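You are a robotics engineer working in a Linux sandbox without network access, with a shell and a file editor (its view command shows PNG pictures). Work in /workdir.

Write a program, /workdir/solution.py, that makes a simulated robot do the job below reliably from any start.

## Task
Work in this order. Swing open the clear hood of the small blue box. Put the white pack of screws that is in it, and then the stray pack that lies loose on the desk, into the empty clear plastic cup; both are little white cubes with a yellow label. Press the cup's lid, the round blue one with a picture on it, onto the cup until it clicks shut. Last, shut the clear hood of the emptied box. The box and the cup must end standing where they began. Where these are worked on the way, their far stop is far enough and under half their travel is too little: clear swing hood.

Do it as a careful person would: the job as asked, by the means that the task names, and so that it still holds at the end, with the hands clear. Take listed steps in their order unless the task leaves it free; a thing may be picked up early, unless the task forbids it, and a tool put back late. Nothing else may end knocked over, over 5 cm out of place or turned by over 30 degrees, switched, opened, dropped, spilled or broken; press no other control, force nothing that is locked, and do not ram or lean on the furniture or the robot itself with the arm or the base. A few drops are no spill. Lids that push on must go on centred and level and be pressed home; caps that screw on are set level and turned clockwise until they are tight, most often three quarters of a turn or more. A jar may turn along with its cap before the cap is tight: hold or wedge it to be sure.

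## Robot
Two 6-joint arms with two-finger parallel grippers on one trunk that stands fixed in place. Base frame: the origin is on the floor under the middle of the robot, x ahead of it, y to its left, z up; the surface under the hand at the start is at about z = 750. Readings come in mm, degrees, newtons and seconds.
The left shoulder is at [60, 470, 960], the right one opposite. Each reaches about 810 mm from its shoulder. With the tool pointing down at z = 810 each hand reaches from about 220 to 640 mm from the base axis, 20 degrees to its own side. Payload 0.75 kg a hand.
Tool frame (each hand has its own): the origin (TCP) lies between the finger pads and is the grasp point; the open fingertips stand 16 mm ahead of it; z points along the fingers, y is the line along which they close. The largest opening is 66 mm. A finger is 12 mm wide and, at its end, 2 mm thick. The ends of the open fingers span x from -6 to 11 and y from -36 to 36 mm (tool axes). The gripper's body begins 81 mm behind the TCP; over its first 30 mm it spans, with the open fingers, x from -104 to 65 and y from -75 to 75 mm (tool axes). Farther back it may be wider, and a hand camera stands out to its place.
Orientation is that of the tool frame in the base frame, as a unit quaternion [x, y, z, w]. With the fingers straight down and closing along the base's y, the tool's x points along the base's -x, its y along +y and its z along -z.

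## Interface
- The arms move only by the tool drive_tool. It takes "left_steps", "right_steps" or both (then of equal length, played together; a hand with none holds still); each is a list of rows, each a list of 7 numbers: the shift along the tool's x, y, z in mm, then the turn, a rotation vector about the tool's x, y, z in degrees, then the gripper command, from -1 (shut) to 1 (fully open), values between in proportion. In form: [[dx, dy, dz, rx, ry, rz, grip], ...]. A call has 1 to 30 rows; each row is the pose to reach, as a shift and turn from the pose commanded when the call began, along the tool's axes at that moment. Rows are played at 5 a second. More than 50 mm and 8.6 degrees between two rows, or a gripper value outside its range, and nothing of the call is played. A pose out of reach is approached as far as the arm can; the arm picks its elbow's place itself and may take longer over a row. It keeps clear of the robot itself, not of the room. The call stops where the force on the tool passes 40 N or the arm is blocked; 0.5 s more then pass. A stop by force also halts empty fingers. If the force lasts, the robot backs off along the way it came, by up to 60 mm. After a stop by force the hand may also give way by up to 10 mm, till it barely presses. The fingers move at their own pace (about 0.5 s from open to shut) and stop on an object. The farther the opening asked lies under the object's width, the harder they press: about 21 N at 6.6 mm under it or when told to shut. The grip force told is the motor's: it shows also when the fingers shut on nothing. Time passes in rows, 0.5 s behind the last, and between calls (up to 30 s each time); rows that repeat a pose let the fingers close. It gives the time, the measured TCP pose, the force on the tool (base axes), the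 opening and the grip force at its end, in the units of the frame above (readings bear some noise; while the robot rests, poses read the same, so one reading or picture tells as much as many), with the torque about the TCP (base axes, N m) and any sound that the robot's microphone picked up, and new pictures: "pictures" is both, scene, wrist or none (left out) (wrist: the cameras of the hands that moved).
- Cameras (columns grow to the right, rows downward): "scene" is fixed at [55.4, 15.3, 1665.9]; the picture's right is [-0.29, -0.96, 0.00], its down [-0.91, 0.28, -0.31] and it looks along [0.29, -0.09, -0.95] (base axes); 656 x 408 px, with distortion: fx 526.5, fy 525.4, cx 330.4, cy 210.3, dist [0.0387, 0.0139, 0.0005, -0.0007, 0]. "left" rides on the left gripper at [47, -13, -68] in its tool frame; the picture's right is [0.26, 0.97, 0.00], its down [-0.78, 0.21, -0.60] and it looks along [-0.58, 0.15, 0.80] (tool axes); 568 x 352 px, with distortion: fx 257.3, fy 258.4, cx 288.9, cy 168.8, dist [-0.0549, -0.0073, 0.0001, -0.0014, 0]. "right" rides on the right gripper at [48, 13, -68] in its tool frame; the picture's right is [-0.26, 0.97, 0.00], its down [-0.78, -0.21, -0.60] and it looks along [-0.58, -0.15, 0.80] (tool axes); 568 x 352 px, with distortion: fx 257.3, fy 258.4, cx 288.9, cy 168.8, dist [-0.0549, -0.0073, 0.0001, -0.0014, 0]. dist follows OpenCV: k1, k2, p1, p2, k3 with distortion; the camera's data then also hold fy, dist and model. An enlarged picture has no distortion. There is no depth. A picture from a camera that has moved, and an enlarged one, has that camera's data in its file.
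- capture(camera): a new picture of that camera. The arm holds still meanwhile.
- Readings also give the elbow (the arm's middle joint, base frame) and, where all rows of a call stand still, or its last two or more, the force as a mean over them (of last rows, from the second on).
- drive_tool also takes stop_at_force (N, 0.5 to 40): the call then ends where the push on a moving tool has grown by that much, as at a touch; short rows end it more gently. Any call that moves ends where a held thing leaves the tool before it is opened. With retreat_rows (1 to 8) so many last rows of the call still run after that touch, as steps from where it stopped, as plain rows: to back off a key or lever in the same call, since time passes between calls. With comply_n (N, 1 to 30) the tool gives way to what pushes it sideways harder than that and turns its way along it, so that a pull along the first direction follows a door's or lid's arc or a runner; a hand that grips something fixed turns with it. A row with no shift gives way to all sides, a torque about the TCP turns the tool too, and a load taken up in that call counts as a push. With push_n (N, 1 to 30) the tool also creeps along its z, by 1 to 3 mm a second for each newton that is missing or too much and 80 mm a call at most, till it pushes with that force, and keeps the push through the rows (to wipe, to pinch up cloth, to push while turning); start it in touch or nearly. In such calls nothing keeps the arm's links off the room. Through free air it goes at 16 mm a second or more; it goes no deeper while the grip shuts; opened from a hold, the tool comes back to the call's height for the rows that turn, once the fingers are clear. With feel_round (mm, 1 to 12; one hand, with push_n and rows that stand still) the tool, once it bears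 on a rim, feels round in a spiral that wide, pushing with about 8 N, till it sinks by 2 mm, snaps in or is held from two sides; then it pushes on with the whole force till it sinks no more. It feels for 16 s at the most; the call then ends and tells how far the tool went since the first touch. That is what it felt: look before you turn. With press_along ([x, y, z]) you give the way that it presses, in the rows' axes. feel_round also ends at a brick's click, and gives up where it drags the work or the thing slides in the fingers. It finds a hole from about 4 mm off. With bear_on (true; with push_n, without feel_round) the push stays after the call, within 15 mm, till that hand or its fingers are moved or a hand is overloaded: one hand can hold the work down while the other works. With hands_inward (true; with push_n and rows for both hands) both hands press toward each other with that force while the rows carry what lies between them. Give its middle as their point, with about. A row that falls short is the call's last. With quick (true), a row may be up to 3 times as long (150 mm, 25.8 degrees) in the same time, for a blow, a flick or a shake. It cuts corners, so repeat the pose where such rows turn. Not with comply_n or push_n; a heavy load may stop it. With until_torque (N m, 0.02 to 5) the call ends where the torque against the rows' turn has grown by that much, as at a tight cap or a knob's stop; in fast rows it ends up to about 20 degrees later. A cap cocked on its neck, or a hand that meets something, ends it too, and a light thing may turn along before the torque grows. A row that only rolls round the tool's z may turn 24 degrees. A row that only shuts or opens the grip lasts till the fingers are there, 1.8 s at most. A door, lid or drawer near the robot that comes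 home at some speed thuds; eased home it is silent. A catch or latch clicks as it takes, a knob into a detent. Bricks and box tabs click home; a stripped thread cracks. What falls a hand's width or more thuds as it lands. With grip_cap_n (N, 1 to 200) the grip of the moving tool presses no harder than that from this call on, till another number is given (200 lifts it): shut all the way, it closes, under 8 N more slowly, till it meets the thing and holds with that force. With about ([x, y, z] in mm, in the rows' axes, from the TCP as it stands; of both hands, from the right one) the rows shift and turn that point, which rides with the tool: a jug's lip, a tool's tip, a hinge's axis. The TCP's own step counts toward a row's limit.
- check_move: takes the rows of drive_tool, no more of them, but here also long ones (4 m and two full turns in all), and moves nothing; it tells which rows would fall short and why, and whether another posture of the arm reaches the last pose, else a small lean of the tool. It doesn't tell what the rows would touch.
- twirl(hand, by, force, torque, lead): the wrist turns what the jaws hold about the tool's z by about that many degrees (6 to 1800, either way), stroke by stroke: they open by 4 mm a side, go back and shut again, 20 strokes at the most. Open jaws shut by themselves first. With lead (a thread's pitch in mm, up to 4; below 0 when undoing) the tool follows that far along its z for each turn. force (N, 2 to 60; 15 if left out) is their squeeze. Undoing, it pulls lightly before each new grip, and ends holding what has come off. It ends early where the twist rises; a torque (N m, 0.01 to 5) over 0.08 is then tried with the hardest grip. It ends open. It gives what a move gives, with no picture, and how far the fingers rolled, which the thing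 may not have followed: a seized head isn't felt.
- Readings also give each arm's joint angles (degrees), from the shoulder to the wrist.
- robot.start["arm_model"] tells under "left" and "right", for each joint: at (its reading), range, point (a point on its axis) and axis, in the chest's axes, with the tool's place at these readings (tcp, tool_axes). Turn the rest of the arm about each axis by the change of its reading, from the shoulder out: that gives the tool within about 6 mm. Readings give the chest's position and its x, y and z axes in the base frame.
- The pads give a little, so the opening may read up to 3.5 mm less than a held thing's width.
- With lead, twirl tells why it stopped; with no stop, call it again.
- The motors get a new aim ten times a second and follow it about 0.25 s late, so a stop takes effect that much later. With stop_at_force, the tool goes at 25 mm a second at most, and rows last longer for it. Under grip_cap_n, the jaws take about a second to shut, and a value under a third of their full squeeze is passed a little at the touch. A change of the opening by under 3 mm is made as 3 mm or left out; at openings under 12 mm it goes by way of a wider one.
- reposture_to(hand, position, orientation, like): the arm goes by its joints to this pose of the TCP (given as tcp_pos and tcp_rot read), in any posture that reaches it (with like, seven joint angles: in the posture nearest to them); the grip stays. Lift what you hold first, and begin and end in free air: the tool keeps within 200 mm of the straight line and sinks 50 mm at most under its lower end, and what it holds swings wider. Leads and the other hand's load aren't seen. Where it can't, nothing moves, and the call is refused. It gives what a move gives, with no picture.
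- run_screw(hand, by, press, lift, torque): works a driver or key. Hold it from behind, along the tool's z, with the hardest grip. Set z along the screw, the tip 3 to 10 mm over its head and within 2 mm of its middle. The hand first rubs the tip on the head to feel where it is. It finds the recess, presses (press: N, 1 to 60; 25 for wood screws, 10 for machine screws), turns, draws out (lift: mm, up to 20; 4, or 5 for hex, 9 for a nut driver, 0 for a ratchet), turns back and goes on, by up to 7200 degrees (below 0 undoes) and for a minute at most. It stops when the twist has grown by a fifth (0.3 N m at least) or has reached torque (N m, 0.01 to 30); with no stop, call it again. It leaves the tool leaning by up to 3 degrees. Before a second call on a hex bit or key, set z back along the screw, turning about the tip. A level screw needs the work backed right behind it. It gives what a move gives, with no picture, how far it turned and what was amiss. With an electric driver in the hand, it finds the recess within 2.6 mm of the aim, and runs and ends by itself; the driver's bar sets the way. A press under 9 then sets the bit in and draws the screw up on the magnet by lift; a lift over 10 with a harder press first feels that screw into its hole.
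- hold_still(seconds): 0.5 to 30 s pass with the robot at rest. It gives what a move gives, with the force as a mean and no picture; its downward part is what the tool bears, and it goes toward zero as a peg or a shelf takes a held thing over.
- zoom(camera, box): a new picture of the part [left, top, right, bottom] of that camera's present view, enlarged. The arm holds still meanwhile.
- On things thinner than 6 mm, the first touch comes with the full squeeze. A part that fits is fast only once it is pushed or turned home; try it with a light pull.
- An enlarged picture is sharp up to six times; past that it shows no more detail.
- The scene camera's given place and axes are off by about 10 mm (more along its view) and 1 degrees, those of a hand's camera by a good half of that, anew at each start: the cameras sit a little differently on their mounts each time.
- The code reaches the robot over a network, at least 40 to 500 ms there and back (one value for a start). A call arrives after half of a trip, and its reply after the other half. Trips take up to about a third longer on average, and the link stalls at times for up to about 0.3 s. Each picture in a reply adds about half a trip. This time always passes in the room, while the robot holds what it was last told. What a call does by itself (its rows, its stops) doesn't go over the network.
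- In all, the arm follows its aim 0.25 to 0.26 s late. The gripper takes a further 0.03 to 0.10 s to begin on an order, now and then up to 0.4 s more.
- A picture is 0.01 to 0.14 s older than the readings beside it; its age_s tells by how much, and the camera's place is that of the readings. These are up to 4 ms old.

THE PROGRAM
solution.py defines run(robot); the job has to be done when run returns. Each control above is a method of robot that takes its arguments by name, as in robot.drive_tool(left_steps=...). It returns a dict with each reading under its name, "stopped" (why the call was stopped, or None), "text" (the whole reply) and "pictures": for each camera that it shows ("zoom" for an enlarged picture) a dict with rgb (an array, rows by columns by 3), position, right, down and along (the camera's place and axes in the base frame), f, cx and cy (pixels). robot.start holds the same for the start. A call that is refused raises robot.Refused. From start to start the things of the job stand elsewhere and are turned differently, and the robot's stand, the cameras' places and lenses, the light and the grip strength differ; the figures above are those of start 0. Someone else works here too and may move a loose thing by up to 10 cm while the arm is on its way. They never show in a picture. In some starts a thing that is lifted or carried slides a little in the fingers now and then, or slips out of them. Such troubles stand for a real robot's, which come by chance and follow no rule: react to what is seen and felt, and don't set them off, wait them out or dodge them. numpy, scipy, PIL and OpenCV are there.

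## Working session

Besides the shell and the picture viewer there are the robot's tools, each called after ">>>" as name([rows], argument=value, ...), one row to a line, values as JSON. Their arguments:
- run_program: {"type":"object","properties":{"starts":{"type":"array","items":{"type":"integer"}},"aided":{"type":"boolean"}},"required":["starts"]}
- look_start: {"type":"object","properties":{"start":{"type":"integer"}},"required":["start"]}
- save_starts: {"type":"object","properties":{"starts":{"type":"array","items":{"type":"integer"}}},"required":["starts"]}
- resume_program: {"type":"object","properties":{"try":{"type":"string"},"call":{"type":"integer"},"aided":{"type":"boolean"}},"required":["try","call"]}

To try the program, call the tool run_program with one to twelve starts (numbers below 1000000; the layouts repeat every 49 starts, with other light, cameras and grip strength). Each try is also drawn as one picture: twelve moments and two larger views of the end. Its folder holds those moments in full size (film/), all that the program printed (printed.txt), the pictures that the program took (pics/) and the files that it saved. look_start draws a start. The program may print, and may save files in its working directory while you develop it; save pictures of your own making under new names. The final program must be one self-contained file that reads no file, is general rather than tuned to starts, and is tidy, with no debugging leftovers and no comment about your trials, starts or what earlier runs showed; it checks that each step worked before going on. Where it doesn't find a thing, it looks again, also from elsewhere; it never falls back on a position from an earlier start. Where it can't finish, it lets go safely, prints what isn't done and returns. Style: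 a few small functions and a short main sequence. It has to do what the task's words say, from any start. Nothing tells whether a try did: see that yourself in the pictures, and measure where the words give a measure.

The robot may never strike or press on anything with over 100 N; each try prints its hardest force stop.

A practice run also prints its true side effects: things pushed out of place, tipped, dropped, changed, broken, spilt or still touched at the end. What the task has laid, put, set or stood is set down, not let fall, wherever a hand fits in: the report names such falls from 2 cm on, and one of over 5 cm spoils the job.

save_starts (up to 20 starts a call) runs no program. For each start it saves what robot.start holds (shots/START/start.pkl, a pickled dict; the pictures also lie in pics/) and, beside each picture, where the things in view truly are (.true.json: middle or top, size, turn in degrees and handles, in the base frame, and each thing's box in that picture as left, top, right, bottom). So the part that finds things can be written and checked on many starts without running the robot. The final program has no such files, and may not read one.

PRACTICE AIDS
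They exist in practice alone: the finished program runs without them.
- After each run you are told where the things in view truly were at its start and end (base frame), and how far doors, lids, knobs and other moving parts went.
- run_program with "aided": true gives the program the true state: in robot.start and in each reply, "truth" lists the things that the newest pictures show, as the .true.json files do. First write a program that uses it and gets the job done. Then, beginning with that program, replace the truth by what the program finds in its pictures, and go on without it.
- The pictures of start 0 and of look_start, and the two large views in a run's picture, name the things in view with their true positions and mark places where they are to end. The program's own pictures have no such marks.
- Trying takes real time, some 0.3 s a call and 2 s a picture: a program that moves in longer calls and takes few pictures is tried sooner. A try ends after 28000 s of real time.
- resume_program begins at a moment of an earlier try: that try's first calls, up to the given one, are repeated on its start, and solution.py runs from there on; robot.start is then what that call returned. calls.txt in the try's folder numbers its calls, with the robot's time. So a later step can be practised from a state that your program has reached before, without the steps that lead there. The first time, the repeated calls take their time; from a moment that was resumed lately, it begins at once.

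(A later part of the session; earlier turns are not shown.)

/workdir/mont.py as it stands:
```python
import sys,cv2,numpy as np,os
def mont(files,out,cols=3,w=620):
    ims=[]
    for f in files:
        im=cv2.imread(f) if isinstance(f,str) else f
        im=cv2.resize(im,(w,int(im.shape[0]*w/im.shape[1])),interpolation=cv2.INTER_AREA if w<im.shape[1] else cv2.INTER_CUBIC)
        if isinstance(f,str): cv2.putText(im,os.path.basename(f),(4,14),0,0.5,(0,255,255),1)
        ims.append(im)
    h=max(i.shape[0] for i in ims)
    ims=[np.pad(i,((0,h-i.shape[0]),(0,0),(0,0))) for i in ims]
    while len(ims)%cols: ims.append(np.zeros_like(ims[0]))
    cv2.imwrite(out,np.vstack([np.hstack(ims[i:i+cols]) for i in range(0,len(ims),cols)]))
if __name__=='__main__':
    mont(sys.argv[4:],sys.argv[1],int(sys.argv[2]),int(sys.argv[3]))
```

>>> run_program(starts=[1341,1342,1343,1344,1345,1346,1347,1348,1349,1350,1351,1352])

```text
start 1341: the program ran to its end; ended at 533 s after 248 calls; force stops 0; side effects: none; picture: runs/065_start1341/film.png
truly, at the start (base frame, mm): clear swing hood middle [468.0, 25.0, 803.0], turned to -0.0 degrees (shut 0.0, open 72.0); sealed pack of screws middle [467.0, 25.0, 765.0], turned -90.0 degrees; clear water cup middle [324.0, -152.0, 795.0], turned -16.0 degrees; sealed pack of screws middle [263.0, -431.0, 761.0], turned 67.0 degrees; blue cup lid middle [430.0, -300.0, 863.0], turned -90.0 degrees; large water bottle middle [538.0, 229.0, 907.0], turned -50.0 degrees; white talc bottle middle [430.0, -300.0, 803.0], turned -90.0 degrees; blue swing-hood box middle [479.0, 25.0, 772.0], turned -90.0 degrees; loudspeaker module middle [534.0, -218.0, 755.0], turned -87.0 degrees; short side strap middle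 [522.0, -509.0, 757.0]; green main board middle [616.0, -350.0, 755.0], turned 112.0 degrees; used tissue wad middle [596.0, -251.0, 753.0]; black head mount plate middle [524.0, -544.0, 758.0], turned -86.0 degrees; red precision screwdriver middle [609.0, -96.0, 754.0], turned -131.0 degrees; white phone battery middle [583.0, -196.0, 755.0], turned -87.0 degrees; steel wristwatch middle [732.0, 13.0, 899.0], turned -62.0 degrees
truly, at the end (base frame, mm): clear swing hood middle [468.0, 24.0, 803.0], turned to -0.0 degrees (shut 0.0, open 72.0); clear water cup middle [326.0, -153.0, 795.0], turned -15.0 degrees; blue bottle cap middle [538.0, 229.0, 1061.0], turned -50.0 degrees; black head mount plate middle [524.0, -544.0, 758.0], turned -86.0 degrees; white talc bottle cap middle [430.0, -300.0, 855.0], turned -90.0 degrees; short side strap middle [522.0, -509.0, 757.0]; large water bottle middle [538.0, 229.0, 907.0], turned -50.0 degrees; black head strap middle [568.0, -546.0, 759.0]; white talc bottle middle [430.0, -300.0, 803.0], turned -90.0 degrees; light blue taped cable middle [536.0, -703.0, 713.0]
truly, parts that move: clear swing hood turns from 0 (shut) to 72 (open) degrees: -0 at the start, -0 to 72 on the way, -0 at the end; watch bracelet end turns from 0 (shut) to 100 (open) degrees: -0 at the start, -0 to -0 on the way, -0 at the end; warmer switch slides from 0 (shut) to 16 (open) mm: -0 at the start, -0 to -0 on the way, -0 at the end
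Done.

start 1342: the program ran to its end; ended at 595 s after 257 calls; force stops 0; side effects: none; picture: runs/065_start1342/film.png
truly, at the start (base frame, mm): clear swing hood middle [468.0, 75.0, 803.0], turned to -0.0 degrees (shut 0.0, open 72.0); sealed pack of screws middle [467.0, 75.0, 765.0], turned -90.0 degrees; clear water cup middle [396.0, -175.0, 795.0], turned -158.0 degrees; sealed pack of screws middle [308.0, -216.0, 761.0], turned 57.0 degrees; blue cup lid middle [430.0, -250.0, 863.0], turned -90.0 degrees; white talc bottle middle [430.0, -250.0, 803.0], turned -90.0 degrees; blue swing-hood box middle [479.0, 75.0, 772.0], turned -90.0 degrees; loudspeaker module middle [534.0, -168.0, 755.0], turned -87.0 degrees; large water bottle middle [538.0, 279.0, 907.0], turned -50.0 degrees; short side strap middle [522.0, -459.0, 757.0]; black head mount plate middle [524.0, -494.0, 758.0], turned -86.0 degrees; used tissue wad middle [596.0, -201.0, 753.0]; green main board middle [616.0, -300.0, 755.0], turned 112.0 degrees; white phone battery middle [583.0, -146.0, 755.0], turned -87.0 degrees; opened grey phone middle [597.0, -145.0, 753.0], turned -87.0 degrees; black head strap middle [568.0, -496.0, 759.0]
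truly, at the end (base frame, mm): clear swing hood middle [471.0, 73.0, 803.0], turned to -0.0 degrees (shut 0.0, open 72.0); sealed pack of screws middle [392.0, -178.0, 781.0], turned -160.0 degrees; clear water cup middle [393.0, -179.0, 795.0], turned -160.0 degrees; blue bottle cap middle [538.0, 279.0, 1061.0], turned -50.0 degrees; large water bottle middle [538.0, 279.0, 907.0], turned -50.0 degrees; black head mount plate middle [524.0, -494.0, 758.0], turned -86.0 degrees; short side strap middle [522.0, -459.0, 757.0]; black head strap middle [568.0, -496.0, 759.0]; white talc bottle cap middle [430.0, -250.0, 855.0], turned -90.0 degrees; light blue taped cable middle [536.0, -653.0, 713.0]; white talc bottle middle [430.0, -250.0, 803.0], turned -90.0 degrees
truly, parts that move: clear swing hood turns from 0 (shut) to 72 (open) degrees: -0 at the start, -0 to 72 on the way, -0 at the end; watch bracelet end turns from 0 (shut) to 100 (open) degrees: -0 at the start, -0 to -0 on the way, -0 at the end
Done.

start 1343: the program ran to its end; ended at 457 s after 243 calls; force stops 0; side effects: none; picture: runs/065_start1343/film.png
truly, at the start (base frame, mm): clear swing hood middle [518.0, 75.0, 803.0], turned to -0.0 degrees (shut 0.0, open 72.0); sealed pack of screws middle [517.0, 75.0, 765.0], turned -90.0 degrees; clear water cup middle [465.0, -34.0, 795.0], turned 17.0 degrees; sealed pack of screws middle [346.0, -316.0, 761.0], turned -53.0 degrees; blue cup lid middle [480.0, -250.0, 863.0], turned -90.0 degrees; blue swing-hood box middle [529.0, 75.0, 772.0], turned -90.0 degrees; large water bottle middle [588.0, 279.0, 907.0], turned -50.0 degrees; white talc bottle middle [480.0, -250.0, 803.0], turned -90.0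 degrees; red precision screwdriver middle [659.0, -46.0, 754.0], turned -131.0 degrees; loudspeaker module middle [584.0, -168.0, 755.0], turned -87.0 degrees
truly, at the end (base frame, mm): clear swing hood middle [515.0, 78.0, 803.0], turned to -0.0 degrees (shut 0.0, open 72.0); clear water cup middle [464.0, -35.0, 795.0], turned 16.0 degrees; large water bottle middle [588.0, 279.0, 907.0], turned -50.0 degrees; black head mount plate middle [574.0, -495.0, 758.0], turned -86.0 degrees; short side strap middle [572.0, -459.0, 757.0]; white talc bottle cap middle [480.0, -250.0, 855.0], turned -90.0 degrees
truly, parts that move: clear swing hood turns from 0 (shut) to 72 (open) degrees: -0 at the start, -0 to 72 on the way, -0 at the end; watch bracelet end turns from 0 (shut) to 100 (open) degrees: -0 at the start, -0 to -0 on the way, -0 at the end
Done.

start 1344: the program ran to its end; ended at 637 s after 320 calls; force stops 0; side effects: none; picture: runs/065_start1344/film.png
truly, at the start (base frame, mm): clear swing hood middle [518.0, 25.0, 803.0], turned to -0.0 degrees (shut 0.0, open 72.0); sealed pack of screws middle [517.0, 25.0, 765.0], turned -90.0 degrees; clear water cup middle [494.0, -132.0, 795.0], turned 92.0 degrees; sealed pack of screws middle [373.0, -368.0, 761.0], turned 169.0 degrees; blue bottle cap middle [588.0, 229.0, 1061.0], turned -50.0 degrees; large water bottle middle [588.0, 229.0, 907.0], turned -50.0 degrees; blue swing-hood box middle [529.0, 25.0, 772.0], turned -90.0 degrees; blue cup lid middle [480.0, -300.0, 863.0], turned -90.0 degrees; white talc bottle middle [480.0, -300.0, 803.0], turned -90.0 degrees; red precision screwdriver middle [659.0, -96.0, 754.0], turned -131.0 degrees
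truly, at the end (base frame, mm): clear swing hood middle [519.0, 28.0, 803.0], turned to -0.0 degrees (shut 0.0, open 72.0); clear water cup middle [494.0, -131.0, 795.0], turned 92.0 degrees; blue bottle cap middle [588.0, 229.0, 1061.0], turned -50.0 degrees; white talc bottle cap middle [480.0, -300.0, 855.0], turned -90.0 degrees; black head mount plate middle [574.0, -545.0, 758.0], turned -86.0 degrees; large water bottle middle [588.0, 229.0, 907.0], turned -50.0 degrees; short side strap middle [572.0, -509.0, 757.0]; warmer switch middle [537.0, 664.0, 783.0], slid to -0.0 (shut 0.0, open 16.0); white talc bottle middle [480.0, -300.0, 803.0], turned -90.0 degrees
truly, parts that move: clear swing hood turns from 0 (shut) to 72 (open) degrees: -0 at the start, -0 to 72 on the way, -0 at the end; warmer switch slides from 0 (shut) to 16 (open) mm: -0 at the start, -0 to -0 on the way, -0 at the end; watch bracelet end turns from 0 (shut) to 100 (open) degrees: -0 at the start, -0 to -0 on the way, -0 at the end
Trouble: the pack is not where it was
Done.

start 1345: the program ran to its end; ended at 541 s after 297 calls; force stops 0; side effects: none; picture: runs/065_start1345/film.png
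truly, at the start (base frame, mm): clear swing hood middle [518.0, 75.0, 803.0], turned to -0.0 degrees (shut 0.0, open 72.0); sealed pack of screws middle [517.0, 75.0, 765.0], turned -90.0 degrees; clear water cup middle [410.0, 30.0, 795.0], turned -21.0 degrees; sealed pack of screws middle [281.0, -188.0, 761.0], turned -120.0 degrees; blue cup lid middle [480.0, -250.0, 863.0], turned -90.0 degrees; white talc bottle middle [480.0, -250.0, 803.0], turned -90.0 degrees; blue bottle cap middle [588.0, 279.0, 1061.0], turned -50.0 degrees; large water bottle middle [588.0, 279.0, 907.0], turned -50.0 degrees; blue swing-hood box middle [529.0, 75.0, 772.0], turned -90.0 degrees; loudspeaker module middle [584.0, -168.0, 755.0], turned -87.0 degrees
truly, at the end (base frame, mm): clear swing hood middle [521.0, 75.0, 803.0], turned to -0.0 degrees (shut 0.0, open 72.0); sealed pack of screws middle [408.0, 30.0, 780.0], turned -114.0 degrees; clear water cup middle [408.0, 29.0, 795.0], turned -24.0 degrees; blue bottle cap middle [588.0, 279.0, 1061.0], turned -50.0 degrees; large water bottle middle [588.0, 279.0, 907.0], turned -50.0 degrees; black head mount plate middle [574.0, -494.0, 758.0], turned -86.0 degrees; short side strap middle [572.0, -459.0, 757.0]
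truly, parts that move: clear swing hood turns from 0 (shut) to 72 (open) degrees: -0 at the start, -0 to 72 on the way, -0 at the end; watch bracelet end turns from 0 (shut) to 100 (open) degrees: -0 at the start, -0 to -0 on the way, -0 at the end
Done.

start 1346: the program ran to its end; ended at 448 s after 242 calls; force stops 0; side effects: none; picture: runs/065_start1346/film.png
truly, at the start (base frame, mm): clear swing hood middle [468.0, 75.0, 803.0], turned to -0.0 degrees (shut 0.0, open 72.0); sealed pack of screws middle [467.0, 75.0, 765.0], turned -90.0 degrees; clear water cup middle [300.0, -184.0, 795.0], turned 178.0 degrees; sealed pack of screws middle [292.0, -349.0, 761.0], turned 48.0 degrees; blue cup lid middle [430.0, -250.0, 863.0], turned -90.0 degrees; blue swing-hood box middle [479.0, 75.0, 772.0], turned -90.0 degrees; large water bottle middle [538.0, 279.0, 907.0], turned -50.0 degrees; white talc bottle middle [430.0, -250.0, 803.0], turned -90.0 degrees; red precision screwdriver middle [609.0, -46.0, 754.0], turned -131.0 degrees; steel wristwatch middle [732.0, 62.0, 899.0], turned -62.0 degrees; loudspeaker module middle [534.0, -168.0, 755.0], turned -87.0 degrees; small black screwdriver middle [654.0, 43.0, 753.0], turned 58.0 degrees; blue pry stick middle [673.0, 15.0, 753.0], turned -120.0 degrees; white phone battery middle [583.0, -146.0, 755.0], turned -87.0 degrees; clear tool bag middle [675.0, 19.0, 755.0]; opened grey phone middle [597.0, -145.0, 753.0], turned -87.0 degrees
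truly, at the end (base frame, mm): clear swing hood middle [471.0, 74.0, 803.0], turned to -0.0 degrees (shut 0.0, open 72.0); clear water cup middle [297.0, -185.0, 795.0], turned 179.0 degrees; blue bottle cap middle [538.0, 279.0, 1061.0], turned -50.0 degrees; large water bottle middle [538.0, 279.0, 907.0], turned -50.0 degrees; black head mount plate middle [524.0, -495.0, 758.0], turned -86.0 degrees; short side strap middle [522.0, -459.0, 757.0]; black head strap middle [568.0, -497.0, 759.0]; light blue taped cable middle [536.0, -653.0, 713.0]; white talc bottle cap middle [430.0, -250.0, 855.0], turned -90.0 degrees
truly, parts that move: clear swing hood turns from 0 (shut) to 72 (open) degrees: -0 at the start, -0 to 72 on the way, -0 at the end; warmer switch slides from 0 (shut) to 16 (open) mm: -0 at the start, -0 to -0 on the way, -0 at the end; watch bracelet end turns from 0 (shut) to 100 (open) degrees: -0 at the start, -0 to -0 on the way, -0 at the end
Done.

start 1347: the program ran to its end; ended at 644 s after 308 calls; force stops 0; side effects: none; picture: runs/065_start1347/film.png
truly, at the start (base frame, mm): clear swing hood middle [518.0, 75.0, 803.0], turned to -0.0 degrees (shut 0.0, open 72.0); sealed pack of screws middle [517.0, 75.0, 765.0], turned -90.0 degrees; clear water cup middle [566.0, -44.0, 795.0], turned -1.0 degrees; sealed pack of screws middle [282.0, -263.0, 761.0], turned -30.0 degrees; blue cup lid middle [480.0, -250.0, 863.0], turned -90.0 degrees; white talc bottle middle [480.0, -250.0, 803.0], turned -90.0 degrees; large water bottle middle [588.0, 279.0, 907.0], turned -50.0 degrees; blue swing-hood box middle [529.0, 75.0, 772.0], turned -90.0 degrees; loudspeaker module middle [584.0,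 -168.0, 755.0], turned -87.0 degrees; white phone battery middle [633.0, -146.0, 755.0], turned -87.0 degrees; used tissue wad middle [646.0, -201.0, 753.0]; opened grey phone middle [647.0, -145.0, 753.0], turned -87.0 degrees; short side strap middle [572.0, -459.0, 757.0]; green main board middle [666.0, -300.0, 755.0], turned 112.0 degrees
truly, at the end (base frame, mm): clear swing hood middle [524.0, 74.0, 803.0], turned to -0.0 degrees (shut 0.0, open 72.0); sealed pack of screws middle [568.0, -44.0, 781.0], turned -132.0 degrees; clear water cup middle [568.0, -43.0, 795.0], turned 0.0 degrees; large water bottle middle [588.0, 279.0, 907.0], turned -50.0 degrees; black head mount plate middle [574.0, -494.0, 758.0], turned -86.0 degrees; short side strap middle [572.0, -459.0, 757.0]; white talc bottle cap middle [480.0, -250.0, 855.0], turned -90.0 degrees; light blue taped cable middle [586.0, -653.0, 713.0]; black head strap middle [618.0, -496.0, 759.0]
truly, parts that move: clear swing hood turns from 0 (shut) to 72 (open) degrees: -0 at the start, -0 to 72 on the way, -0 at the end; watch bracelet end turns from 0 (shut) to 100 (open) degrees: -0 at the start, -0 to -0 on the way, -0 at the end
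Done.

start 1348: the program ran to its end; ended at 479 s after 240 calls; force stops 0; side effects: none; picture: runs/065_start1348/film.png
truly, at the start (base frame, mm): clear swing hood middle [468.0, 25.0, 803.0], turned to -0.0 degrees (shut 0.0, open 72.0); sealed pack of screws middle [467.0, 25.0, 765.0], turned -90.0 degrees; clear water cup middle [248.0, -156.0, 795.0], turned 7.0 degrees; sealed pack of screws middle [282.0, -344.0, 761.0], turned 160.0 degrees; blue cup lid middle [430.0, -300.0, 863.0], turned -90.0 degrees; large water bottle middle [538.0, 229.0, 907.0], turned -50.0 degrees; blue swing-hood box middle [479.0, 25.0, 772.0], turned -90.0 degrees; white talc bottle middle [430.0, -300.0, 803.0], turned -90.0 degrees; red precision screwdriver middle [609.0, -96.0, 754.0], turned -131.0 degrees; steel wristwatch middle [732.0, 13.0, 899.0], turned -62.0 degrees; loudspeaker module middle [534.0, -218.0, 755.0], turned -87.0 degrees; small black screwdriver middle [654.0, -7.0, 753.0], turned 58.0 degrees; blue pry stick middle [673.0, -35.0, 753.0], turned -120.0 degrees; clear tool bag middle [675.0, -31.0, 755.0]; watch bracelet end middle [760.0, 28.0, 897.0], turned to -0.0 degrees (shut 0.0, open 100.0); white phone battery middle [583.0, -196.0, 755.0], turned -87.0 degrees
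truly, at the end (base frame, mm): clear swing hood middle [469.0, 22.0, 803.0], turned to -0.0 degrees (shut 0.0, open 72.0); clear water cup middle [250.0, -156.0, 795.0], turned 7.0 degrees; black head mount plate middle [524.0, -544.0, 758.0], turned -86.0 degrees; white talc bottle cap middle [430.0, -300.0, 855.0], turned -90.0 degrees; short side strap middle [522.0, -509.0, 757.0]; large water bottle middle [538.0, 229.0, 907.0], turned -50.0 degrees; black head strap middle [568.0, -546.0, 759.0]; white talc bottle middle [430.0, -300.0, 803.0], turned -90.0 degrees; warmer switch middle [487.0, 664.0, 783.0], slid to -0.0 (shut 0.0, open 16.0); light blue taped cable middle [536.0, -703.0, 713.0]
truly, parts that move: clear swing hood turns from 0 (shut) to 72 (open) degrees: -0 at the start, -0 to 72 on the way, -0 at the end; watch bracelet end turns from 0 (shut) to 100 (open) degrees: -0 at the start, -0 to -0 on the way, -0 at the end; warmer switch slides from 0 (shut) to 16 (open) mm: -0 at the start, -0 to -0 on the way, -0 at the end
Done.

start 1349: the program ran to its end; ended at 544 s after 285 calls; force stops 0; side effects: none; picture: runs/065_start1349/film.png
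truly, at the start (base frame, mm): clear swing hood middle [518.0, 125.0, 803.0], turned to -0.0 degrees (shut 0.0, open 72.0); sealed pack of screws middle [517.0, 125.0, 765.0], turned -90.0 degrees; clear water cup middle [405.0, 125.0, 795.0], turned 8.0 degrees; sealed pack of screws middle [253.0, -131.0, 761.0], turned -104.0 degrees; blue bottle cap middle [588.0, 329.0, 1061.0], turned -50.0 degrees; blue cup lid middle [480.0, -200.0, 863.0], turned -90.0 degrees; large water bottle middle [588.0, 329.0, 907.0], turned -50.0 degrees; white talc bottle middle [480.0, -200.0, 803.0], turned -90.0 degrees; blue swing-hood box middle [529.0, 125.0, 772.0], turned -90.0 degrees
truly, at the end (base frame, mm): clear swing hood middle [517.0, 129.0, 803.0], turned to -0.0 degrees (shut 0.0, open 72.0); sealed pack of screws middle [400.0, 126.0, 780.0], turned -119.0 degrees; clear water cup middle [401.0, 127.0, 795.0], turned 10.0 degrees; blue bottle cap middle [588.0, 329.0, 1061.0], turned -50.0 degrees; large water bottle middle [588.0, 329.0, 907.0], turned -50.0 degrees; blue cup lid middle [401.0, 127.0, 840.0], turned -60.0 degrees; black head mount plate middle [574.0, -445.0, 758.0], turned -86.0 degrees; light blue taped cable middle [586.0, -603.0, 713.0]
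truly, parts that move: clear swing hood turns from 0 (shut) to 72 (open) degrees: -0 at the start, -0 to 72 on the way, -0 at the end; watch bracelet end turns from 0 (shut) to 100 (open) degrees: -0 at the start, -0 to -0 on the way, -0 at the end
Done.

start 1350: the program ran to its end; ended at 547 s after 296 calls; force stops 0; side effects: none; picture: runs/065_start1350/film.png
truly, at the start (base frame, mm): clear swing hood middle [468.0, 75.0, 803.0], turned to -0.0 degrees (shut 0.0, open 72.0); sealed pack of screws middle [467.0, 75.0, 765.0], turned -90.0 degrees; clear water cup middle [366.0, 63.0, 795.0], turned -132.0 degrees; sealed pack of screws middle [352.0, -82.0, 761.0], turned 132.0 degrees; blue cup lid middle [430.0, -250.0, 863.0], turned -90.0 degrees; large water bottle middle [538.0, 279.0, 907.0], turned -50.0 degrees; blue swing-hood box middle [479.0, 75.0, 772.0], turned -90.0 degrees; white talc bottle middle [430.0, -250.0, 803.0], turned -90.0 degrees; loudspeaker module middle [534.0, -168.0, 755.0], turned -87.0 degrees; red precision screwdriver middle [609.0, -46.0, 754.0], turned -131.0 degrees; steel wristwatch middle [732.0, 63.0, 899.0], turned -62.0 degrees; white phone battery middle [583.0, -146.0, 755.0], turned -87.0 degrees; small black screwdriver middle [654.0, 43.0, 753.0], turned 58.0 degrees; opened grey phone middle [597.0, -145.0, 753.0], turned -87.0 degrees
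truly, at the end (base frame, mm): clear swing hood middle [466.0, 75.0, 803.0], turned to -0.0 degrees (shut 0.0, open 72.0); sealed pack of screws middle [364.0, 62.0, 780.0], turned 141.0 degrees; clear water cup middle [363.0, 61.0, 795.0], turned -129.0 degrees; sealed pack of screws middle [365.0, 63.0, 802.0], turned -145.0 degrees; large water bottle middle [538.0, 279.0, 907.0], turned -50.0 degrees; black head mount plate middle [524.0, -494.0, 758.0], turned -86.0 degrees; short side strap middle [522.0, -459.0, 757.0]; black head strap middle [568.0, -496.0, 759.0]; white talc bottle cap middle [430.0, -250.0, 855.0], turned -90.0 degrees; light blue taped cable middle [536.0, -653.0, 713.0]; blue cup lid middle [363.0, 61.0, 840.0], turned -76.0 degrees; white talc bottle middle [430.0, -250.0, 803.0], turned -90.0 degrees
truly, parts that move: clear swing hood turns from 0 (shut) to 72 (open) degrees: -0 at the start, -0 to 72 on the way, -0 at the end; warmer switch slides from 0 (shut) to 16 (open) mm: -0 at the start, -0 to -0 on the way, -0 at the end; watch bracelet end turns from 0 (shut) to 100 (open) degrees: -0 at the start, -0 to -0 on the way, -0 at the end
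Done.

start 1351: the program ran to its end; ended at 462 s after 240 calls; force stops 0; side effects: none; picture: runs/065_start1351/film.png
truly, at the start (base frame, mm): clear swing hood middle [468.0, 75.0, 803.0], turned to -0.0 degrees (shut 0.0, open 72.0); sealed pack of screws middle [467.0, 75.0, 765.0], turned -90.0 degrees; clear water cup middle [413.0, -73.0, 795.0], turned -78.0 degrees; sealed pack of screws middle [259.0, -77.0, 761.0], turned -67.0 degrees; blue cup lid middle [430.0, -250.0, 863.0], turned -90.0 degrees; white talc bottle middle [430.0, -250.0, 803.0], turned -90.0 degrees; loudspeaker module middle [534.0, -168.0, 755.0], turned -87.0 degrees; blue bottle cap middle [538.0, 279.0, 1061.0], turned -50.0 degrees; white phone battery middle [583.0, -146.0, 755.0], turned -87.0 degrees; used tissue wad middle [596.0, -201.0, 753.0]; opened grey phone middle [597.0, -145.0, 753.0], turned -87.0 degrees; green main board middle [616.0, -300.0, 755.0], turned 112.0 degrees; red precision screwdriver middle [609.0, -46.0, 754.0], turned -131.0 degrees; black main board middle [646.0, -142.0, 755.0], turned -87.0 degrees; large water bottle middle [538.0, 279.0, 907.0], turned -50.0 degrees; blue swing-hood box middle [479.0, 75.0, 772.0], turned -90.0 degrees
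truly, at the end (base frame, mm): clear swing hood middle [466.0, 77.0, 803.0], turned to -0.0 degrees (shut 0.0, open 72.0); clear water cup middle [415.0, -75.0, 795.0], turned -72.0 degrees; large water bottle middle [538.0, 279.0, 907.0], turned -50.0 degrees; black head mount plate middle [524.0, -495.0, 758.0], turned -86.0 degrees; short side strap middle [522.0, -459.0, 757.0]; black head strap middle [568.0, -497.0, 759.0]; light blue taped cable middle [536.0, -653.0, 713.0]; white talc bottle cap middle [430.0, -250.0, 855.0], turned -90.0 degrees
truly, parts that move: clear swing hood turns from 0 (shut) to 72 (open) degrees: -0 at the start, -0 to 72 on the way, -0 at the end; watch bracelet end turns from 0 (shut) to 100 (open) degrees: -0 at the start, -0 to -0 on the way, -0 at the end
Done.

start 1352: the program ran to its end; ended at 527 s after 271 calls; force stops 0; side effects: none; picture: runs/065_start1352/film.png
truly, at the start (base frame, mm): clear swing hood middle [518.0, 125.0, 803.0], turned to -0.0 degrees (shut 0.0, open 72.0); sealed pack of screws middle [517.0, 125.0, 765.0], turned -90.0 degrees; clear water cup middle [437.0, -28.0, 795.0], turned 163.0 degrees; sealed pack of screws middle [438.0, -252.0, 761.0], turned -149.0 degrees; blue cup lid middle [480.0, -200.0, 863.0], turned -90.0 degrees; blue swing-hood box middle [529.0, 125.0, 772.0], turned -90.0 degrees; large water bottle middle [588.0, 329.0, 907.0], turned -50.0 degrees; white talc bottle middle [480.0, -200.0, 803.0], turned -90.0 degrees; red precision screwdriver middle [659.0, 4.0, 754.0], turned -131.0 degrees; loudspeaker module middle [584.0, -118.0, 755.0], turned -87.0 degrees
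truly, at the end (base frame, mm): clear swing hood middle [524.0, 117.0, 803.0], turned to -0.0 degrees (shut 0.0, open 72.0); clear water cup middle [435.0, -28.0, 795.0], turned 163.0 degrees; large water bottle middle [588.0, 329.0, 907.0], turned -50.0 degrees; black head mount plate middle [574.0, -445.0, 758.0], turned -86.0 degrees; light blue taped cable middle [586.0, -603.0, 713.0]
truly, parts that move: clear swing hood turns from 0 (shut) to 72 (open) degrees: -0 at the start, -0 to 72 on the way, -0 at the end; watch bracelet end turns from 0 (shut) to 100 (open) degrees: -0 at the start, -0 to -0 on the way, -0 at the end
Done.
```

```bash
cd /workdir; python ev.py 065
```

```text
(no output)
```

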